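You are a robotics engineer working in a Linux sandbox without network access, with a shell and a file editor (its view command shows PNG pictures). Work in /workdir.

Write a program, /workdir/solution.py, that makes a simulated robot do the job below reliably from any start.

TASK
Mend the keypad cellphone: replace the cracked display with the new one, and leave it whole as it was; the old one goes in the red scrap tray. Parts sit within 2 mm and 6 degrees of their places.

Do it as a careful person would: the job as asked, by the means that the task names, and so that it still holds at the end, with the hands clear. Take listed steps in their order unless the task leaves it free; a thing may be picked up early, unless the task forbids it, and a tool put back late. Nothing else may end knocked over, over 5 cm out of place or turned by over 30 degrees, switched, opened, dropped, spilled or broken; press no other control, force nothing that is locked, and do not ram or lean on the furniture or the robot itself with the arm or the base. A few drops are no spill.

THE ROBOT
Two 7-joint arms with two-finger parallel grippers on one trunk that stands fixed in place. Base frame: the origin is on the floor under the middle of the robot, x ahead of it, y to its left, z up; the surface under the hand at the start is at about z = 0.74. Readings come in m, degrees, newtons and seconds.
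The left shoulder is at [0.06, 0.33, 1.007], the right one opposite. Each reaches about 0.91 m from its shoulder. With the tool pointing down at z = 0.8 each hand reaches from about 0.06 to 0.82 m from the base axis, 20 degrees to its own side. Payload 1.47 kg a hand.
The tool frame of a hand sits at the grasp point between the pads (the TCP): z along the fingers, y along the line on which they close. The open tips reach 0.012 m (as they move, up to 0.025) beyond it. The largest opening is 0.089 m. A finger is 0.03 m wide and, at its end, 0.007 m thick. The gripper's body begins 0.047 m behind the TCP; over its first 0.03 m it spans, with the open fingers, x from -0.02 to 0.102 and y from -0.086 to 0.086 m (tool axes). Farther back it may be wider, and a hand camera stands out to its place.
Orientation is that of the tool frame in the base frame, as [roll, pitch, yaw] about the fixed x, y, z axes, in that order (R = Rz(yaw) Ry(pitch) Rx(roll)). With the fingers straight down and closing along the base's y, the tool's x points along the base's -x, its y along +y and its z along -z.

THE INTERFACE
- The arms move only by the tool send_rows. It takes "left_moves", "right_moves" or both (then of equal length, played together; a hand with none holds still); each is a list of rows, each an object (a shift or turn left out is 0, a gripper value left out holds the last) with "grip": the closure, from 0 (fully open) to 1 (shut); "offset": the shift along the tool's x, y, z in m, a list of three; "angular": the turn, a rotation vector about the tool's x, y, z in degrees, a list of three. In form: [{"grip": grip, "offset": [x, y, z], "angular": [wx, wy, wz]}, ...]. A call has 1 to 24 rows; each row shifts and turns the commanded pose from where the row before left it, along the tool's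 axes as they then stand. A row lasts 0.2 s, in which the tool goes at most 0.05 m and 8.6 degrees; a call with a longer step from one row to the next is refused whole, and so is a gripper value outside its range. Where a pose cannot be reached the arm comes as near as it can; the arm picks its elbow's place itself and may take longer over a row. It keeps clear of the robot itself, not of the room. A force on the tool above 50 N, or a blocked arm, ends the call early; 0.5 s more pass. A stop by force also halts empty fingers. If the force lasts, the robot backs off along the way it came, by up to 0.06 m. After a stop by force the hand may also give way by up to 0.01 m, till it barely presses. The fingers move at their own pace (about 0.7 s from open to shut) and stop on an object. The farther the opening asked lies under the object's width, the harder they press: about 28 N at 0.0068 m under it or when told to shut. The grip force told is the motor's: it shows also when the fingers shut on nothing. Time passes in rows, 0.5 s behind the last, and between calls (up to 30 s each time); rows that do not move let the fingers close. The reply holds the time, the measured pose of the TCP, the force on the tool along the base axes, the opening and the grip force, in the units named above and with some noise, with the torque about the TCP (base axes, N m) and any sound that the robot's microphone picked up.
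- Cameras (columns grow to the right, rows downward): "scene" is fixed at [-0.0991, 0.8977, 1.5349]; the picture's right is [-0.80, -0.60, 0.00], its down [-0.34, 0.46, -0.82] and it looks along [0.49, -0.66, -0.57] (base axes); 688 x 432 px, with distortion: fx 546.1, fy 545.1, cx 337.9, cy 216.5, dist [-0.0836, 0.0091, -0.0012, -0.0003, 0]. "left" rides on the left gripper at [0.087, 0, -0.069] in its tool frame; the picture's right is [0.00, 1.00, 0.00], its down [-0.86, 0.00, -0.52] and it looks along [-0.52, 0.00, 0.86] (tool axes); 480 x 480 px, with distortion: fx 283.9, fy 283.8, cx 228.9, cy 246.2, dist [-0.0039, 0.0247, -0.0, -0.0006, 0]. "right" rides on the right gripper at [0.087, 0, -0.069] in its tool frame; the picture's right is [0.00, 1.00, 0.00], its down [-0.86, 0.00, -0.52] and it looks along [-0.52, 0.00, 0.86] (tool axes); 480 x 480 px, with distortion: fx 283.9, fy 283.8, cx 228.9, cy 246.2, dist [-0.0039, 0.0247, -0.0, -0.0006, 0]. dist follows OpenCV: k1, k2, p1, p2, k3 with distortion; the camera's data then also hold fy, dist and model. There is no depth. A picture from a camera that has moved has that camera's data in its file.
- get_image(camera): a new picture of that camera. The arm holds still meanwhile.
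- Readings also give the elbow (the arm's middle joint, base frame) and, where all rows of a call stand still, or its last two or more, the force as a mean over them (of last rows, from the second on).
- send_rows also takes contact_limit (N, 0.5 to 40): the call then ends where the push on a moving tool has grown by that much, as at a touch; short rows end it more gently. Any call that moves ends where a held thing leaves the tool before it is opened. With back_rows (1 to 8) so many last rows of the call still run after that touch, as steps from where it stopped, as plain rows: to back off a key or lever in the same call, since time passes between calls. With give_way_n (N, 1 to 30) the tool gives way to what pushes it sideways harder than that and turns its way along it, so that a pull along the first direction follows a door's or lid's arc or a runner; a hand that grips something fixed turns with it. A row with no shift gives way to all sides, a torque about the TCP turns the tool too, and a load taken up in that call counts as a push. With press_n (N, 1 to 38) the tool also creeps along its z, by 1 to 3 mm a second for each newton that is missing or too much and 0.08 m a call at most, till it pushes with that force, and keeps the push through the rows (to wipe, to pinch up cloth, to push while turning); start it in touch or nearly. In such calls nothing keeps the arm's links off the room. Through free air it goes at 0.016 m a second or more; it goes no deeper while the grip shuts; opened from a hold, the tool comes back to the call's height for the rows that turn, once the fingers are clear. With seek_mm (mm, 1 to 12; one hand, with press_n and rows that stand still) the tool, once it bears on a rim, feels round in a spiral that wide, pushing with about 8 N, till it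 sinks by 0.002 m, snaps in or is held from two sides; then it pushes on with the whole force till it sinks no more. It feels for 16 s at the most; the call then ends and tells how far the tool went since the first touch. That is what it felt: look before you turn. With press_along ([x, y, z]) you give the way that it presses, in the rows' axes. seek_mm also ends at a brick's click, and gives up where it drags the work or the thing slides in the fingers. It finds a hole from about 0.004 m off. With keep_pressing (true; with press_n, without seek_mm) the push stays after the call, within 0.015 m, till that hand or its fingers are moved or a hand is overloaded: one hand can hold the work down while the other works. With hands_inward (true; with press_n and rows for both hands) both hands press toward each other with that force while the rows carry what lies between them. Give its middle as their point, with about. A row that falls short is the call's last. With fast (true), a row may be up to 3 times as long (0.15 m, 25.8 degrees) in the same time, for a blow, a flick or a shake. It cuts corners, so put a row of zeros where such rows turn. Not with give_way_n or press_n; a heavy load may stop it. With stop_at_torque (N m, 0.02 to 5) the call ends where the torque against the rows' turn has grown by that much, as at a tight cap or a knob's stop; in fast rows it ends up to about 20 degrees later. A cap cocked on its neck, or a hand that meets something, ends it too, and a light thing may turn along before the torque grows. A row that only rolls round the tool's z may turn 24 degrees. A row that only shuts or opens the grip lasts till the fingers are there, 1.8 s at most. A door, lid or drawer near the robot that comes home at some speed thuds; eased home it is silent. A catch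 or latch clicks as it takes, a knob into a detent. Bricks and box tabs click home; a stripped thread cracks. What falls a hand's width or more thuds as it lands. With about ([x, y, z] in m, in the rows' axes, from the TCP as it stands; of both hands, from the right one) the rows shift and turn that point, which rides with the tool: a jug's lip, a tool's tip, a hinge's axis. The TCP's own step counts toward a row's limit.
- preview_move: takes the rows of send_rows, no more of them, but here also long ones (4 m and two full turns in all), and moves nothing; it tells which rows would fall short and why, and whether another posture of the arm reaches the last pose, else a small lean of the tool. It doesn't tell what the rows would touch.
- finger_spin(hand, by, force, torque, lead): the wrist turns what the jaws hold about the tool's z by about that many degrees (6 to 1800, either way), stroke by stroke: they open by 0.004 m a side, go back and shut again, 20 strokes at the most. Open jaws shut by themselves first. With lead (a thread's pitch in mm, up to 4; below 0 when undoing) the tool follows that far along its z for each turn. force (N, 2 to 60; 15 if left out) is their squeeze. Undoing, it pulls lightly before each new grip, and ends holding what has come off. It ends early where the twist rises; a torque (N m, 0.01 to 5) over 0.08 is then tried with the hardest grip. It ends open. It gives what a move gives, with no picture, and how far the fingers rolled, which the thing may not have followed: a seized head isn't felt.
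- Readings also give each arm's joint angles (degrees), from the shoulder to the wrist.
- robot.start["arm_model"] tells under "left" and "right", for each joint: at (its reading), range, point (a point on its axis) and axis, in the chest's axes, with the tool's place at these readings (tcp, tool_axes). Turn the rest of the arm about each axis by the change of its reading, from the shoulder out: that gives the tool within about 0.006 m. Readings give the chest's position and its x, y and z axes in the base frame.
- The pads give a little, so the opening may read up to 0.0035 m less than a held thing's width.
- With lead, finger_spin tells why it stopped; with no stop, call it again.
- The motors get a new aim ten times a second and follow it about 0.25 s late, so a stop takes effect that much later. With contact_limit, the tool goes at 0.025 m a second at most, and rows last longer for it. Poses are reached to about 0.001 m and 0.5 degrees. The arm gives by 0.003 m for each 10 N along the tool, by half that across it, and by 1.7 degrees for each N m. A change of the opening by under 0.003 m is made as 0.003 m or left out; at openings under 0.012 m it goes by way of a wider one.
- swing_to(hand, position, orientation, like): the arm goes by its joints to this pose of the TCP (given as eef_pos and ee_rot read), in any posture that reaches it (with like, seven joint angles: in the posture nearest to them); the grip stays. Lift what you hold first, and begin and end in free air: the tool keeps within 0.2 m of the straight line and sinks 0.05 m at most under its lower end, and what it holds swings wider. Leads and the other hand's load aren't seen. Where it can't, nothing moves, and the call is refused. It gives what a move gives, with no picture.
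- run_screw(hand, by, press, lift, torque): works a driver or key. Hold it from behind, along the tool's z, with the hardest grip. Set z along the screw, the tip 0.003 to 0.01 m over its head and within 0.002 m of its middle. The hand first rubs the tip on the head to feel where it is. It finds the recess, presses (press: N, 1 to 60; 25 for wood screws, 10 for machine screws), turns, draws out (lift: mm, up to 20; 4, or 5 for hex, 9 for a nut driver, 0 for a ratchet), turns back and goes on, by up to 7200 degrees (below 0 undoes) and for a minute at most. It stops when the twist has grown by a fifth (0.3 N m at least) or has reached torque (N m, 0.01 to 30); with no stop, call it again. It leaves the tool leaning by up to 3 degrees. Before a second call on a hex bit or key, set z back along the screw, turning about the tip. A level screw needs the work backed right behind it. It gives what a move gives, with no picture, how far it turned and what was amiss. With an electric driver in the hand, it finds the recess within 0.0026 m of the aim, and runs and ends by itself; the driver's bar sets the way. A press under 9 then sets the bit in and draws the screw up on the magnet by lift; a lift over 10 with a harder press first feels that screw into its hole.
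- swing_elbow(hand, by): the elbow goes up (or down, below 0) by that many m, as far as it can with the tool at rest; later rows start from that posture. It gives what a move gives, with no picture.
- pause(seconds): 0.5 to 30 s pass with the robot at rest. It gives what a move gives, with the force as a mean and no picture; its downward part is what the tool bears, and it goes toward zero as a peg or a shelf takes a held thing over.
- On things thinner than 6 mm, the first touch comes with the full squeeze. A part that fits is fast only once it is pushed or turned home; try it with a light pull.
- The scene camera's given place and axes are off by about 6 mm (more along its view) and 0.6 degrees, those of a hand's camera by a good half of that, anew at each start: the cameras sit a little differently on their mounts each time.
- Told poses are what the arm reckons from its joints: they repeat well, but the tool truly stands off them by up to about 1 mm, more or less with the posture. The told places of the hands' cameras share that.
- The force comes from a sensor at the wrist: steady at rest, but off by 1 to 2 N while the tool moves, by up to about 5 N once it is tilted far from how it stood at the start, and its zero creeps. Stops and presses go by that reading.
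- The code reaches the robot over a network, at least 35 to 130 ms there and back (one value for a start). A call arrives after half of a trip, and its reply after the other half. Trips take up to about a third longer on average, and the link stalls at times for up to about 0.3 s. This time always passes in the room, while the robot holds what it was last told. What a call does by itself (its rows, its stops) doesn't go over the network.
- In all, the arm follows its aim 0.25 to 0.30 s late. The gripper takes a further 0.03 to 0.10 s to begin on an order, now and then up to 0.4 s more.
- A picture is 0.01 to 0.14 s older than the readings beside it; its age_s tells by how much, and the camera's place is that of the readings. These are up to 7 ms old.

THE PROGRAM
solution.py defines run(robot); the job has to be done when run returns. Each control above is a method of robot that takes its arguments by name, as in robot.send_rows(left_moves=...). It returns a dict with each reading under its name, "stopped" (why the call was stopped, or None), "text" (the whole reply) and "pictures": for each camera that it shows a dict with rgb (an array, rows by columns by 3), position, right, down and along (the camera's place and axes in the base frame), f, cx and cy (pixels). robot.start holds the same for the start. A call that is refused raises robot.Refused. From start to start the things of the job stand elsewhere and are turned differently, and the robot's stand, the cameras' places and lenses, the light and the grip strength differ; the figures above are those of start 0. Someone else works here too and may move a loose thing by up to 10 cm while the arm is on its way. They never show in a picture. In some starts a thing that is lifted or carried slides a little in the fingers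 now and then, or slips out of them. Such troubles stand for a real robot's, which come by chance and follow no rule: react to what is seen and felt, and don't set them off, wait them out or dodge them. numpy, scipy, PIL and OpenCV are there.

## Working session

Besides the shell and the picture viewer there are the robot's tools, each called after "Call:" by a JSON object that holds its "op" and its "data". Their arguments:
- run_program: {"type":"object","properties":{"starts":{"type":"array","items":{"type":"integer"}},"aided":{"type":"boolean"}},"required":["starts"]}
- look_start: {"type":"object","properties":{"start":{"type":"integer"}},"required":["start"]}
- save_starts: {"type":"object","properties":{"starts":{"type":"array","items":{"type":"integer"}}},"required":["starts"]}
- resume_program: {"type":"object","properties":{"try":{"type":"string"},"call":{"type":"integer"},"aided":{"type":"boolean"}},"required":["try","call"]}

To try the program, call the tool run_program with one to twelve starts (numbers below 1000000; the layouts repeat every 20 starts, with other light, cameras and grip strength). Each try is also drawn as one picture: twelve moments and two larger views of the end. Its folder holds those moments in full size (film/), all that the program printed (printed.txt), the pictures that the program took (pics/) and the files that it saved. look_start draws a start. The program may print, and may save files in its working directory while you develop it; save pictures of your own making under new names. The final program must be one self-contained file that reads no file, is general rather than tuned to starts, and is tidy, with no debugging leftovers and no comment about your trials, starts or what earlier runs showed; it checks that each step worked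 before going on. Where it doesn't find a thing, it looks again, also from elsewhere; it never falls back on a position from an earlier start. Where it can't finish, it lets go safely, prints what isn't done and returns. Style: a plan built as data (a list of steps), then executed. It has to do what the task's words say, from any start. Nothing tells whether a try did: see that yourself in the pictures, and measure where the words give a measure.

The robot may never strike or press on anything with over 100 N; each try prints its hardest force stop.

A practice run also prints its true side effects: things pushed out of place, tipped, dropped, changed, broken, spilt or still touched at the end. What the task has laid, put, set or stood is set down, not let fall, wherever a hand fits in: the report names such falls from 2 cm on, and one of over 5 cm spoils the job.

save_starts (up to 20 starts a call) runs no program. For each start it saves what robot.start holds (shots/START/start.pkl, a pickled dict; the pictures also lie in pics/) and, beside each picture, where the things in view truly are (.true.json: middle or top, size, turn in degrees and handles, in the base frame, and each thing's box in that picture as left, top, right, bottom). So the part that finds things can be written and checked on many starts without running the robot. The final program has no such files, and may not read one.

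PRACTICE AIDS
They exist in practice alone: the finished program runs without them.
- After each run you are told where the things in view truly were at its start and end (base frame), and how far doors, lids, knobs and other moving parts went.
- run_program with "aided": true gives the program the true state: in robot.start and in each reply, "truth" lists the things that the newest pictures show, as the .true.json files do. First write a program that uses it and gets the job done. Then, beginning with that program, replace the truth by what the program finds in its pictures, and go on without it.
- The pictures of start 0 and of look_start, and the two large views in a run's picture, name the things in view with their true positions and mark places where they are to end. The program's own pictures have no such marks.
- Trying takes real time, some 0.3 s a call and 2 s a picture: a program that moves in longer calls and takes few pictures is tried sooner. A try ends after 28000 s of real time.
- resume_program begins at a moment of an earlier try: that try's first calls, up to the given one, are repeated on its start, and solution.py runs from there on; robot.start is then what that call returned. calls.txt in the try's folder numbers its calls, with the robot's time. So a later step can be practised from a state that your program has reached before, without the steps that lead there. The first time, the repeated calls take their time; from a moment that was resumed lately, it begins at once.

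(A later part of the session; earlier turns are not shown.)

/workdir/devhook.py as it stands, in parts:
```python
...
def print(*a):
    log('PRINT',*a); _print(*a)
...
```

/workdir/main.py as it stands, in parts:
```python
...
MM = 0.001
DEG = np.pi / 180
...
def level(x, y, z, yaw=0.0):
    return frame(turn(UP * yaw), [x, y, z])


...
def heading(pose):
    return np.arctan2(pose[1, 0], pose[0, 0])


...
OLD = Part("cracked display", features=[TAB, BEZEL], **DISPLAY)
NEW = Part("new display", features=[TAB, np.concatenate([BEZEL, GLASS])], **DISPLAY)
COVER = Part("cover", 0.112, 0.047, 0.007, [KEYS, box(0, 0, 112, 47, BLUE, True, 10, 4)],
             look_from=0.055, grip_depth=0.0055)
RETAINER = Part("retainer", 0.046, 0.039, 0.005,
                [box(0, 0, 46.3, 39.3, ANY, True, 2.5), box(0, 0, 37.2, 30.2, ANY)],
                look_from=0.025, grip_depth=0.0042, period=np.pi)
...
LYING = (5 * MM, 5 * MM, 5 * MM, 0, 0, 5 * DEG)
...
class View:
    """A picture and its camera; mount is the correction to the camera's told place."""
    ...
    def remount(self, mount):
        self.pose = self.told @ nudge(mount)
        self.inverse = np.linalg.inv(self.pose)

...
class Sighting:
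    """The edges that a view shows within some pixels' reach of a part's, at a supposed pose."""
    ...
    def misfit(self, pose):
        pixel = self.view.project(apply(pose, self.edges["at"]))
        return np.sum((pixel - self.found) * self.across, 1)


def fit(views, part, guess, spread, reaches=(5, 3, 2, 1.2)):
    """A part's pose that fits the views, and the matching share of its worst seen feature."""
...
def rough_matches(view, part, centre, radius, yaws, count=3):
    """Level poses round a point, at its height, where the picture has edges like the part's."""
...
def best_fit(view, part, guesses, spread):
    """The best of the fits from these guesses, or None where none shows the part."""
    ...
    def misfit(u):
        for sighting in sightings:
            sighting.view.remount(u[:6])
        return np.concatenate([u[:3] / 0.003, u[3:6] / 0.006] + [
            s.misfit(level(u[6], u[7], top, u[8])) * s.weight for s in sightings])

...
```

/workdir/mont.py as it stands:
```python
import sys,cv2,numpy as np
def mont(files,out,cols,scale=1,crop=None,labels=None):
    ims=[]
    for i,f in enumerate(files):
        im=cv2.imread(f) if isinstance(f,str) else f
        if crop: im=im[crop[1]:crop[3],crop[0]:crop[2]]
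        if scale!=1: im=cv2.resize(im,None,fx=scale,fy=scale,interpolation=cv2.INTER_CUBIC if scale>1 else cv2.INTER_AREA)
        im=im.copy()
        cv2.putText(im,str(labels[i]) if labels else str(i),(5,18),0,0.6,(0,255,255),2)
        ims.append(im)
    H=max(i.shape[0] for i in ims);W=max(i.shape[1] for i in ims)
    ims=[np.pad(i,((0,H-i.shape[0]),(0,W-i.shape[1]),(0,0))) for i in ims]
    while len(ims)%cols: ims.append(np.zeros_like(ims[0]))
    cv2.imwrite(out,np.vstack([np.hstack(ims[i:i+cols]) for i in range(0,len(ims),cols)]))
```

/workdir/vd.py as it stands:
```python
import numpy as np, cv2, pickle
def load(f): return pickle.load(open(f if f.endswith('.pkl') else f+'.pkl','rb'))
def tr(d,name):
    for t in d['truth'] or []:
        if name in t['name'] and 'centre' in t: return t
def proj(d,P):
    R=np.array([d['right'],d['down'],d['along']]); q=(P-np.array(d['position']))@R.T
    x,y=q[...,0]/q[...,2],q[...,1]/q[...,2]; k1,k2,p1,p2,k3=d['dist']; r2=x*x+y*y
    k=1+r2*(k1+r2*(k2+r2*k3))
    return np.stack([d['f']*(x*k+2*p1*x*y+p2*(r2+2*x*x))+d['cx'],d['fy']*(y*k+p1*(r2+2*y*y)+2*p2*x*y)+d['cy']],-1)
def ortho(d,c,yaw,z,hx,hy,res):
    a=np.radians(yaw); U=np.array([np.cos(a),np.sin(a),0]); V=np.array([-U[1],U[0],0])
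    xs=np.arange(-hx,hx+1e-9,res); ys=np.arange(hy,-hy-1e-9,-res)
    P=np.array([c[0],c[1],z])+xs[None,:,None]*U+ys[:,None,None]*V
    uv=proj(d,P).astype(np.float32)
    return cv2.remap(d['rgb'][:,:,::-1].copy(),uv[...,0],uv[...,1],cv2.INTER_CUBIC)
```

```bash
cd /workdir && cat $(ls -d runs/* | tail -1)/log.txt | cut -c1-190 | head -90
```

```text
STEP move the other hand aside call 0 t 0.0 cpu 1
STEP measure the phone call 1 t 3.6 cpu 1
   see v- cover [452.47  12.93 778.94] y-89.72 t0.8 [0.97 0.79 0.67] 
   see v4 cover [460.25  11.13 779.72] y-90.17 t0.2 [1.   0.81 0.79] 
   see v7 cover [455.1   11.12 779.86] y-89.95 t0.7 [1.   0.7  0.56] 
   see v9 cover [463.47  14.04 779.63] y-90.35 t0.6 [1.   0.7  0.56] 
   see v12 cover [460.    11.1  779.53] y-90.16 t0.2 [1.   0.79 0.79] 
   see v15 cover [460.07  11.02 779.68] y-90.16 t0.3 [1.  0.7 0.7] 
   phone [457.69  16.69 779.68] y-90.01 t0.0 mount [2.05 4.83 2.87] [ 0.01  0.15 -0.05]
   feel True z 804.4 to 789.5 [-0.2 -0.1  0.6]
   phone [457.69  16.69 779.56] y-90.01 t0.0 mount [2.05 4.77 2.97] [ 0.01  0.15 -0.05]
STEP find the new display and the scrap tray call 20 t 34.6 cpu 4
   see v24 new display None [0.39 0.39 0.37 0.34] 
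   see v24 scrap tray [ 462.5  -151.56  763.73] y-90.05 t0.0 [1.   0.68 0.64] 
   see v27 new display [343.25 189.2  757.08] y-85.24 t0.4 [1.   0.97 0.5  0.5 ] 
STEP take off the cover call 27 t 46.7 cpu 10
   spot [  20. -102.]
   see v34 cover [457.85  16.69 779.45] y-90.02 t0.2 [1.] seat [-0.    0.16 -0.11 -0.24 -0.02 -0.  ]
   two-view cover [457.85  16.7  779.91] y-90.03 t0.5 q1.00 d [-0.01 -0.    0.45 -0.09 -0.36 -0.02]
   feel False z 798.4 to 797.7 [ 0.1 -0.1  0.2]
   gripped 0.0474 [458.1  16.9 797.7] y-90.20 t0.1 [-2.1  2.   1. ]
    [48] t72.5 ['heard: pop'] w 0.0474 F [ 0.  -0.2 -0.1]
   grasp v50 [-0.02 -0.15 -0.92 -0.03 -0.07 -0.03] q slid 0.84 held 0.38 w 0.0474
   feel True z 764.7 to 757.0 [-0.2  0.1  0.4]
   see v59 cover [356.28  -4.17 746.08] y-90.53 t0.2 [1.] 
STEP take off the retainer call 59 t 88.7 cpu 10
   spot [ 128. -120.]
   see v67 retainer [457.75  42.94 776.51] y-90.01 t0.4 [0.87] seat [-0.25  0.05 -1.05 -0.4  -0.05  0.  ]
   two-view retainer [457.74  42.97 777.32] y-89.99 t0.3 q0.82 d [-0.03 -0.02  0.81  0.23  0.24  0.03]
   feel False z 797.2 to 797.4 [-0.3 -0.6  0. ]
   gripped 0.0389 [457.9  42.9 797.5] y-89.90 t0.1 [ 0.  -0.4 -0.1]
    [78] t112.1 ['heard: pop'] w 0.0389 F [-0.4 -0.1 -0.2]
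   grasp v80 [-1.27  0.05 -1.12  0.1   0.57  0.02] q slid 0.98 held 0.62 w 0.0389
   feel True z 764.5 to 757.9 [-0.3 -0.3  0.2]
   see v91 retainer [ 337.33 -112.89  743.29] y-89.88 t0.4 [1.] 
STEP put the cracked display in the scrap tray call 91 t 130.9 cpu 11
   see v96 cracked display [457.91  42.73 776.64] y-89.98 t0.4 [1.] seat [-0.04  0.21  0.08 -0.42  0.09  0.03]
   two-view cracked display [457.8   42.78 777.38] y-89.97 t0.8 q1.00 d [-0.05 -0.11  0.74 -0.38 -0.32  0.01]
   feel False z 801.7 to 801.4 [0.  0.3 0.1]
   gripped 0.0329 [458.1  41.  801.5] y-89.70 t13.9 [0.1 0.2 0. ]
   grasp v113 [-0.77  0.23 -1.67  0.05  0.83 -0.24] q slid 0.72 held 0.60 w 0.0329
   see v116 scrap tray [ 462.69 -151.19  763.43] y-90.02 t0.0 [1.] 
   grasp v116 [-0.   -0.02  0.    0.   -0.   -0.04] q slid 0.77 held 0.72 w 0.0329
   feel True z 772.7 to 765.5 [-0.1  0.2  0.3]
   see v126 scrap tray [ 462.64 -151.2   763.42] y-90.01 t0.0 [1.] 
   see v129 cracked display [ 463.48 -152.14  747.96] y-89.53 t2.2 [1.] 
STEP lay in the new display call 129 t 175.8 cpu 11
   see v134 new display [342.99 189.41 757.5 ] y-85.26 t1.1 [1.] 
   two-view new display [343.03 189.39 757.15] y-85.27 t0.2 q1.00 d [ 0.03  0.04 -0.35  1.32  0.08 -0.01]
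   feel False z 781.7 to 781.1 [0.3 0.4 0.1]
   gripped 0.0329 [342.7 187.7 781.6] y-85.20 t14.2 [0.2 0.3 0.1]
   grasp v150 [ 0.15 -0.18  0.02  0.    0.02  0.14] q slid 0.82 held 0.84 w 0.0329
   grasp v152 [-0.   -0.03  0.01  0.    0.01 -0.05] q slid 0.81 held 0.79 w 0.0329
   grasp v154 [ 0.02 -0.    0.    0.   -0.02  0.04] q slid 0.80 held 0.81 w 0.0329
   feel True z 801.5 to 797.7 [0.1 0.5 0.3]
   at seat [ 0.12  0.06 -0.2   0.    0.11 -0.07] [0.1 0.5 0.3]
   see v167 new display [457.95  42.45 777.39] y-89.95 t1.7 [0.94] seat [ 0.33  0.15  0.01 -0.87 -1.46  0.01]
PRINT lay in the new display: the new display doesn't lie between the ribs
STEP lay in the new display call 168 t 217.8 cpu 12
   see v171 new display [457.93  42.37 777.29] y-89.95 t0.9 [0.93] seat [ 0.41  0.13 -0.08 -0.64 -0.67  0.01]
STEP snap on the retainer call 171 t 219.8 cpu 12
   see v176 retainer [ 337.31 -113.17  743.06] y-89.98 t1.1 [0.98] 
   two-view retainer [ 337.18 -113.16  743.86] y-90.01 t3.8 q0.88 d [-0.01 -0.14  0.8   4.66 -0.59 -0.02]
   feel True z 765.1 to 763.9 [0.4 0.2 0.2]
PRINT snap on the retainer: the fingers missed the retainer
STEP snap on the retainer call 192 t 242.1 cpu 12
   see v196 retainer [ 338.64 -113.89  743.12] y-90.39 t0.7 [0.78] 
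   two-view retainer [ 338.6  -113.87  744.06] y-90.58 t2.3 q0.65 d [-0.01 -0.04  0.94  1.14 -1.07 -0.17]
   feel False z 764.0 to 764.1 [ 0.3 -0.1  0.1]
   gripped 0.0389 [ 338.9 -113.8  764.6] y-90.50 t0.3 [-0.3  0.6  2.7]
   grasp v210 [-1.7  -0.46 -1.49 -0.03  1.54  0.1 ] q slid 0.84 held 0.52 w 0.0389
   grasp v213 [ 0.03  0.01 -0.   -0.   -0.07 -0.06] q slid 0.98 held 0.94 w 0.0389
   grasp v215 [-0.   -0.01  0.   -0.   -0.04 -0.  ] q slid 0.97 held 0.94 w 0.0389
   feel True z 800.2 to 795.0 [-0.2  2.4 -0.2]
   at seat [-0.5   0.18  1.02  0.16  0.53  0.14] [0.2 4.7 0. ]
    [228] t280.4 ['heard: snap'] w 0.0389 F [ 0.1  1.5 13.7]
   press 17 True -0/3/6@98.8 -0/3/9@98.7 -1/3/12@98.6 0/2/14@97.7 -1/6/4@97.7 w 0.0389
   see v235 retainer [457.94  44.26 775.33] y-90.78 t5.9 [0.79] seat [-1.3   0.2  -1.99  1.68 -5.7  -0.71]
PRINT snap on the retainer: the retainer hasn't snapped home
STEP snap on the retainer call 236 t 288.7 cpu 13
   see v239 retainer [457.9   44.63 775.24] y-90.73 t7.0 [0.71] seat [-1.67  0.15 -2.09  2.25 -6.64 -0.61]
   two-view retainer [458.    44.63 775.26] y-90.53 t7.0 q0.71 d [ 0.    0.11  0.02 -0.81 -0.23  0.2 ]
   feel False z 795.0 to 795.2 [ 0.5 -0.1 -0.1]
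   gripped 0.0466 [457.3  46.7 795. ] y-90.70 t6.9 [ 1.7 -0.2  1.7]
PRINT snap on the retainer: the fingers missed the retainer
STEP snap on the retainer call 253 t 304.3 cpu 13
   see v256 retainer None [0.59] 
   see v256 retainer [457.88  42.81 776.81] y-89.81 t0.3 [0.74 0.58 0.53 0.49] seat [ 0.15  0.13 -0.51 -0.27  0.    0.18]
   two-view retainer [457.92  42.86 777.56] y-89.75 t0.6 q0.65 d [-0.04  0.05  0.75 -0.34 -0.2   0.05]
   feel False z 797.6 to 797.6 [ 0.1 -0.7 -0.1]
```

```bash
cd /workdir && cat $(ls -d runs/* | tail -1)/log.txt | cut -c1-170 | tail -n +91 | head -60; cat > vv.py <<'EOF'
import sys,pickle,numpy as np,cv2
from mont import mont
def crops(run,ns,out='my/m.png',cols=5,scale=2.0,crop=(140,130,330,380)):
    ims=[pickle.load(open(f'runs/{run}/v{n:03d}.pkl','rb'))['rgb'][:,:,::-1] for n in ns]
    mont(ims,out,cols,scale,crop,labels=ns)
if __name__=='__main__':
    full=sys.argv[1]=='full'
    a=sys.argv[2:] if full else sys.argv[1:]
    if full: crops(a[0],[int(x) for x in a[1:]],cols=4,scale=1,crop=None)
    else: crops(a[0],[int(x) for x in a[1:]],crop=(135,90,325,370))
EOF
ls runs/019_start0/v*.pkl | tr '\n' ' ' | sed 's/runs.019_start0.//g'; python3 vv.py 019_start0 67 80 91 176 196 210 213 215 235 256
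```

```text
   gripped 0.0389 [458.   42.7 797.6] y-90.00 t0.1 [ 0.1 -0.4  0. ]
    [269] t322.1 ['heard: pop'] w 0.0389 F [ 0.3 -0.6 -0.3]
   grasp v271 [-1.14  0.32 -1.39  0.05  0.62 -0.16] q slid 0.97 held 0.56 w 0.0389
   grasp v274 [ 0.   -0.01  0.    0.01 -0.01 -0.11] q slid 0.98 held 0.97 w 0.0389
   grasp v276 [ 0.03 -0.    0.    0.   -0.04  0.06] q slid 0.97 held 0.95 w 0.0389
   feel True z 800.0 to 794.8 [ 0.4  2.  -0.5]
   at seat [-0.48  0.14  1.04 -0.05 -0.03  0.02] [ 0.2  4.4 -0.1]
   press 17 False 2/2/8@99.3 0/0/11@98.8 -2/2/16@98.3 1/1/18@98.0 -0/5/3@98.3 w 0.0389
   see v298 retainer None [0.49] 
   see v298 retainer None [0.51 0.5  0.49 0.47] 
   see v302 retainer [369.89  20.48 767.06] y-92.13 t6.8 [0.74 0.73 0.69 0.69] 
   see v306 retainer None [0.07] 
   see v306 retainer None [0.56 0.52 0.5  0.47] 
   see v309 retainer [457.84  43.98 777.2 ] y-90.16 t2.1 [0.78 0.72 0.71 0.63] seat [-1.01  0.09 -0.12  0.43 -2.07 -0.17]
   see v313 retainer [458.04  43.8  777.18] y-90.17 t5.3 [0.63] seat [-0.84  0.3  -0.14  0.37 -5.29 -0.17]
   spot [ 126. -122.]
   see v321 retainer [458.05  44.28 776.51] y-90.89 t6.0 [0.66] seat [-1.31  0.3  -0.82  1.43 -5.84 -0.83]
   two-view retainer [458.07  43.98 776.64] y-90.74 t4.8 q0.68 d [ 0.32  0.03  0.1  -0.29  1.18  0.12]
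   feel False z 796.2 to 796.7 [ 0.4 -0.4  0.1]
   gripped 0.0455 [456.8  45.5 796.8] y-90.90 t4.8 [-1.3  0.4  2.3]
PRINT snap on the retainer: the fingers missed the retainer
STEP snap on the retainer call 332 t 393.1 cpu 18
   see v336 retainer [457.9   44.44 776.47] y-90.84 t7.5 [0.74] seat [-1.47  0.16 -0.86  2.16 -7.21 -0.72]
   two-view retainer [458.    43.93 776.88] y-90.73 t5.5 q0.74 d [ 0.55  0.11  0.34 -0.57  1.99  0.05]
   feel False z 797.3 to 796.9 [ 0.4 -0.4  0.2]
   gripped 0.0459 [456.6  46.3 796.5] y-90.80 t5.4 [-0.3 -1.   0.1]
PRINT snap on the retainer: the fingers missed the retainer
STEP snap on the retainer call 350 t 410.1 cpu 18
   see v354 retainer [458.11  44.08 776.58] y-90.59 t7.9 [0.69] seat [-1.11  0.37 -0.75  1.13 -7.79 -0.53]
   two-view retainer [458.13  44.02 776.05] y-91.11 t7.1 q0.67 d [-0.02  0.   -0.53  0.76  0.97 -0.54]
   feel True z 796.5 to 796.0 [ 0.3 -0.2  0. ]
   gripped 0.0411 [454.2  46.4 798. ] y-90.90 t7.3 [-7.8  0.5  5.6]
   grasp v369 [-0.15 -0.21 -1.22  0.26  8.64  0.55] q slid 0.86 held 0.69 w 0.0389
   grasp v371 [-0.02  0.01 -0.    0.01  0.02  0.05] q slid 0.87 held 0.85 w 0.0389
   grasp v373 [ 0.03  0.02 -0.01  0.01 -0.03  0.01] q slid 0.88 held 0.87 w 0.0389
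   feel True z 800.7 to 795.4 [-0.2  1.5 -0.2]
   at seat [-0.82 -0.05  1.16  0.13 -0.08  0.09] [ 0.8  0.3 -0.1]
   press 17 False -0/1/8@99.3 -0/0/11@99.3 -1/0/15@99.3 -1/-0/18@99.3 -0/1/2@99.5 w 0.0389
   see v398 retainer [457.6   42.56 778.31] y-90.33 t0.3 [0.66] seat [ 0.41 -0.14  0.98  0.    0.29 -0.35]
   feel True z 804.2 to 797.5 [ 0.5 -0.6  0.6]
    [409] t470.2 ['heard: snap'] w 0.0233 F [-0.8  0.4 16.2]
   press 40 True 0/0/7@3.7 -0/0/11@3.5 -1/0/14@3.3 -1/0/16@2.4 -0/-0/3@2.8 w 0.0233
   see v415 retainer [457.8   42.88 776.49] y-90.51 t1.7 [0.75] seat [ 0.08  0.06 -0.83 -1.69  0.38 -0.51]
STEP snap on the cover call 415 t 476.4 cpu 18
   see v420 cover [356.1   -3.84 746.18] y-90.54 t0.3 [1.] 
   two-view cover [356.13  -3.83 746.71] y-90.53 t0.4 q1.00 d [-0.01  0.03  0.53  0.08 -0.61  0.01]
   feel False z 765.4 to 764.5 [ 0.5 -0.6  0.1]
   gripped 0.0466 [355.7  -3.8 764.5] y-90.50 t0.1 [ 0.5 -0.6  0.2]
   grasp v438 [-0.69 -0.4  -0.61 -0.07  0.03 -0.06] q slid 0.91 held 0.62 w 0.0466
   grasp v440 [ 0.03 -0.02  0.01 -0.01 -0.05  0.02] q slid 0.83 held 0.83 w 0.0466
   grasp v442 [-0.03 -0.01  0.01 -0.01  0.    0.01] q slid 0.90 held 0.88 w 0.0466
   feel True z 800.1 to 794.2 [ 0.   1.  -0.3]
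   at seat [-0.3   0.02  1.92 -0.18  0.08 -0.02] [ 0.   1.  -0.3]
    [451] t515.3 ['heard: snap'] w 0.0466 F [-0.8  0.3 18.9]
   press 17 True -1/0/10@98.6 0/0/14@98.6 -0/0/16@98.4 -1/0/19@97.5 0/2/2@97.5 w 0.0466
   see v458 cover [457.76  16.64 779.67] y-90.15 t0.3 [1.] seat [ 0.06 -0.08 -0.24 -0.34 -0.06 -0.12]
STEP take the hand away call 458 t 522.4 cpu 19
PRINT The phone is mended.
v004.pkl v007.pkl v009.pkl v012.pkl v015.pkl v024.pkl v027.pkl v030.pkl v034.pkl v037.pkl v050.pkl v059.pkl v063.pkl v067.pkl v070.pkl v080.pkl v091.pkl v096.pkl v099.pkl v113.pkl v116.pkl v126.pkl v129.pkl v134.pkl v137.pkl v150.pkl v152.pkl v154.pkl v167.pkl v171.pkl v176.pkl v179.pkl v196.pkl v199.pkl v210.pkl v213.pkl v215.pkl v235.pkl v239.pkl v242.pkl v256.pkl v259.pkl v271.pkl v274.pkl v276.pkl v298.pkl v302.pkl v306.pkl v309.pkl v313.pkl v317.pkl v321.pkl v324.pkl v336.pkl v339.pkl v354.pkl v357.pkl v369.pkl v371.pkl v373.pkl v398.pkl v415.pkl v420.pkl v423.pkl v438.pkl v440.pkl v442.pkl v458.pkl 
```

View /workdir/my/m.png

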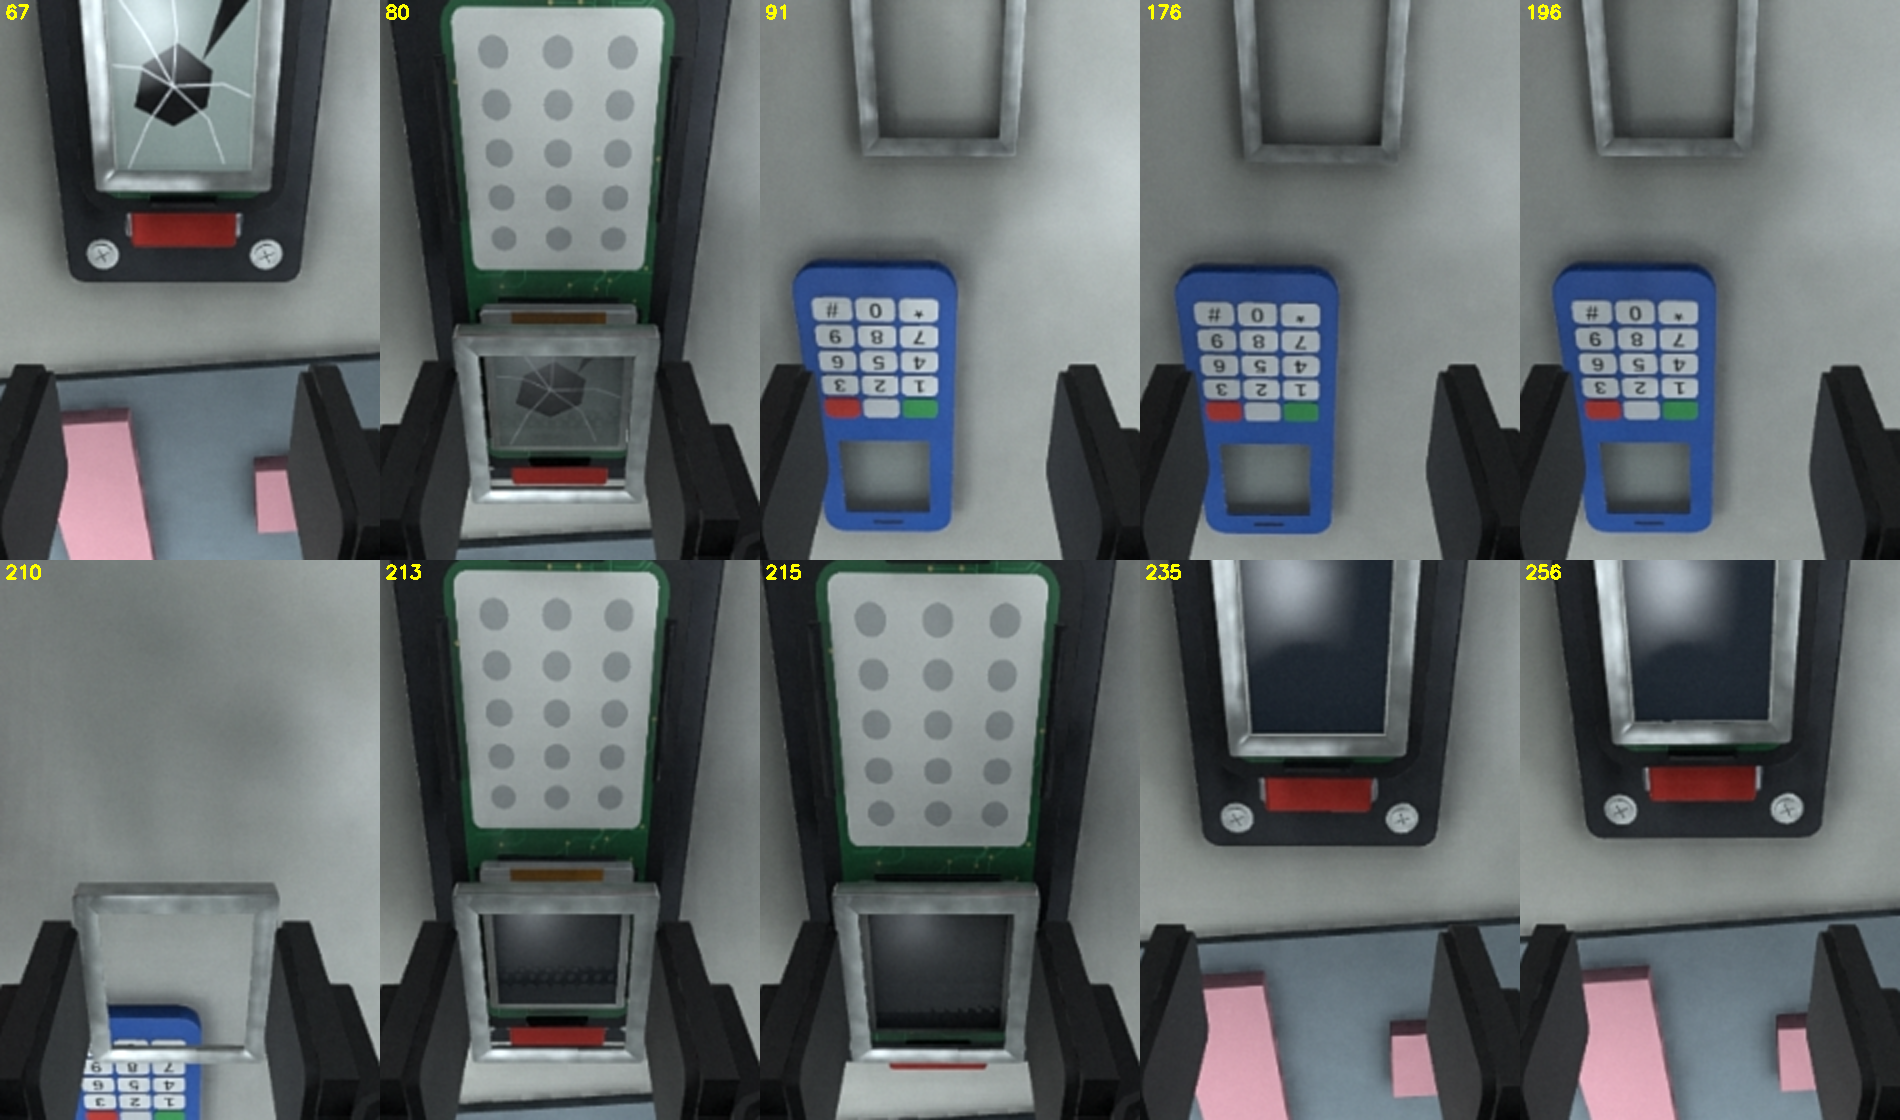

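```bash
cd /workdir && cat > t4.py <<'EOF'
from vd import load,tr; from main import *; import glob,pickle,copy
np.set_printoptions(precision=2,suppress=True,linewidth=200)
def scaled(part,sx,sy):
    e=part.edges.copy(); e['at']=e['at']*[1+sx,1+sy,1]; return e
sets=[sorted(glob.glob(f'runs/014_start{s}/0[1-7]*.pkl')) for s in range(1,7)]+[[f'runs/019_start0/v{n:03d}.pkl' for n in (4,7,9,12,15,34,37)]]
MM_={}
for fs in sets:
    ds=[load(f) for f in fs]; t=[tr(d,'cover') for d in ds if tr(d,'cover')][0]; T0=level(*t['centre'][:2],0.78,t['yaw']*DEG)
    S=[]
    for d in ds:
        v=View(d); g=rough_matches(v,COVER,T0[:3,3],0.02,heading(T0)+np.arange(-3,4)*2*DEG); p=best_fit(v,COVER,g,(.01,.01,.01,DEG,DEG,5*DEG)); S.append(Sighting(v,COVER,p,1.2))
    def res(u):
        out=[u[:3]/.003,u[3:6]/.006]; e=scaled(COVER,u[9],u[10])
        for s in S:
            s.view.remount(u[:6]); s.edges=e; out.append(s.misfit(level(u[6],u[7],.78,u[8]))*s.weight)
        return np.concatenate(out)
    r=least_squares(res,[0]*6+[*T0[:2,3],heading(T0),0,0],x_scale=MM,loss='soft_l1',f_scale=.5); u=r.x
    print(fs[0].split('/')[1],'scale %',u[9:]*100,'mount',u[:3]*1000,u[3:6]/DEG,'yaw',u[8]/DEG,'rms',np.sqrt(np.mean(r.fun**2)).round(3))
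    MM_[fs[0].split('/')[1]]=u[:6]
for part,pairs in ((RETAINER,[('12_look_retainer','13_pre_retainer'),('32_look_retainer','33_pre_retainer')]),(OLD,[('18_look_cracked','19_pre_cracked')]),(NEW,[('24_look_new','25_pre_new')]),(COVER,[('40_look_cover','41_pre_cover')])):
  for pair in pairs:
    print(pair)
    for s in range(1,7):
        run=f'014_start{s}'; ds=[load(f'runs/{run}/{n}') for n in pair]; vs=[View(d,MM_[run]) for d in ds]
        t=tr(ds[0],pair[0].split('_')[-1]); T0=level(*t['centre'][:2],t['foot_top_z'][1],t['yaw']*DEG)
        T,q=fit(vs,part,T0,LYING); S=[Sighting(v,part,T,1.5) for v in vs]
        def res(u):
            e=scaled(part,u[4],u[5]); out=[]
            for x in S: x.edges=e; out.append(x.misfit(T@level(*u[:4]))*x.weight)
            return np.concatenate(out)
        u=least_squares(res,np.zeros(6),x_scale=MM,loss='soft_l1',f_scale=.3).x
        print('  ',s,'q%.2f'%q,'z %.2f'%((T[2,3]+u[2])*1000),'scale %',u[4:]*100)
EOF
python3 t4.py
```

```text
014_start1 scale % [-0.56 -0.59] mount [ 0.93 -0.45  3.57] [0.25 0.12 0.21] yaw -90.39232411978367 rms 0.432
014_start2 scale % [-0.65 -0.9 ] mount [3.55 3.02 0.22] [-0.16 -0.28 -0.3 ] yaw -135.0044402981526 rms 0.379
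014_start3 scale % [-0.99 -1.05] mount [ 1.16  1.55 -4.97] [-0.5  -0.49 -0.09] yaw -90.06156551589928 rms 0.28
014_start4 scale % [-0.95 -0.94] mount [ 2.4   0.51 -1.99] [ 0.46  0.13 -0.11] yaw -89.8189759976433 rms 0.284
014_start5 scale % [-1.07 -0.95] mount [-2.37  1.08 -3.29] [-0.24  0.24  0.19] yaw -90.05464074653716 rms 0.306
014_start6 scale % [-0.64 -0.71] mount [ 0.52 -0.98  3.63] [-0.37 -0.16  0.61] yaw -90.22131306871974 rms 0.348
019_start0 scale % [-0.58 -0.63] mount [2.25 4.71 3.28] [-0.05  0.08 -0.02] yaw -90.07430672070446 rms 0.28
('12_look_retainer', '13_pre_retainer')
   1 q0.96 z 777.22 scale % [ 0.06 -0.2 ]
   2 q0.94 z 777.57 scale % [-0.37 -0.56]
   3 q0.96 z 777.00 scale % [-0.1  -0.47]
   4 q0.90 z 777.14 scale % [-0.3  -0.51]
   5 q0.91 z 776.82 scale % [-0.04 -0.24]
   6 q0.92 z 776.97 scale % [0.06 0.16]
('32_look_retainer', '33_pre_retainer')
   1 q0.58 z 745.31 scale % [-1.89 -1.38]
   2 q0.85 z 744.50 scale % [-1.29 -1.24]
   3 q0.79 z 744.69 scale % [-1.62 -1.47]
   4 q0.58 z 742.31 scale % [0.3  0.22]
   5 q0.82 z 744.15 scale % [-1.48 -1.1 ]
   6 q0.82 z 742.87 scale % [-0.23  0.4 ]
('18_look_cracked', '19_pre_cracked')
   1 q1.00 z 776.64 scale % [ 0.08 -0.09]
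   2 q1.00 z 776.18 scale % [0.19 0.14]
   3 q1.00 z 777.19 scale % [-0.97 -1.08]
   4 q1.00 z 775.88 scale % [-0.11  0.22]
   5 q1.00 z 776.39 scale % [-0.55 -0.39]
   6 q1.00 z 776.86 scale % [-0.44 -0.52]
('24_look_new', '25_pre_new')
   1 q0.95 z 756.26 scale % [0.48 0.49]
   2 q0.98 z 756.58 scale % [0.06 0.03]
   3 q0.89 z 758.49 scale % [-1.49 -1.38]
   4 q1.00 z 756.66 scale % [-0.32 -0.2 ]
   5 q0.97 z 756.77 scale % [-0.56 -0.5 ]
   6 q0.98 z 756.74 scale % [-0.52 -0.42]
('40_look_cover', '41_pre_cover')
   1 q0.94 z 747.71 scale % [-1.3  -1.65]
   2 q0.99 z 747.04 scale % [-0.75 -1.05]
   3 q0.99 z 746.61 scale % [-0.8  -1.06]
   4 q0.66 z 746.90 scale % [-1.04 -1.42]
   5 q0.86 z 747.19 scale % [-1.25 -1.51]
   6 q1.00 z 746.26 scale % [-0.37 -0.59]
```

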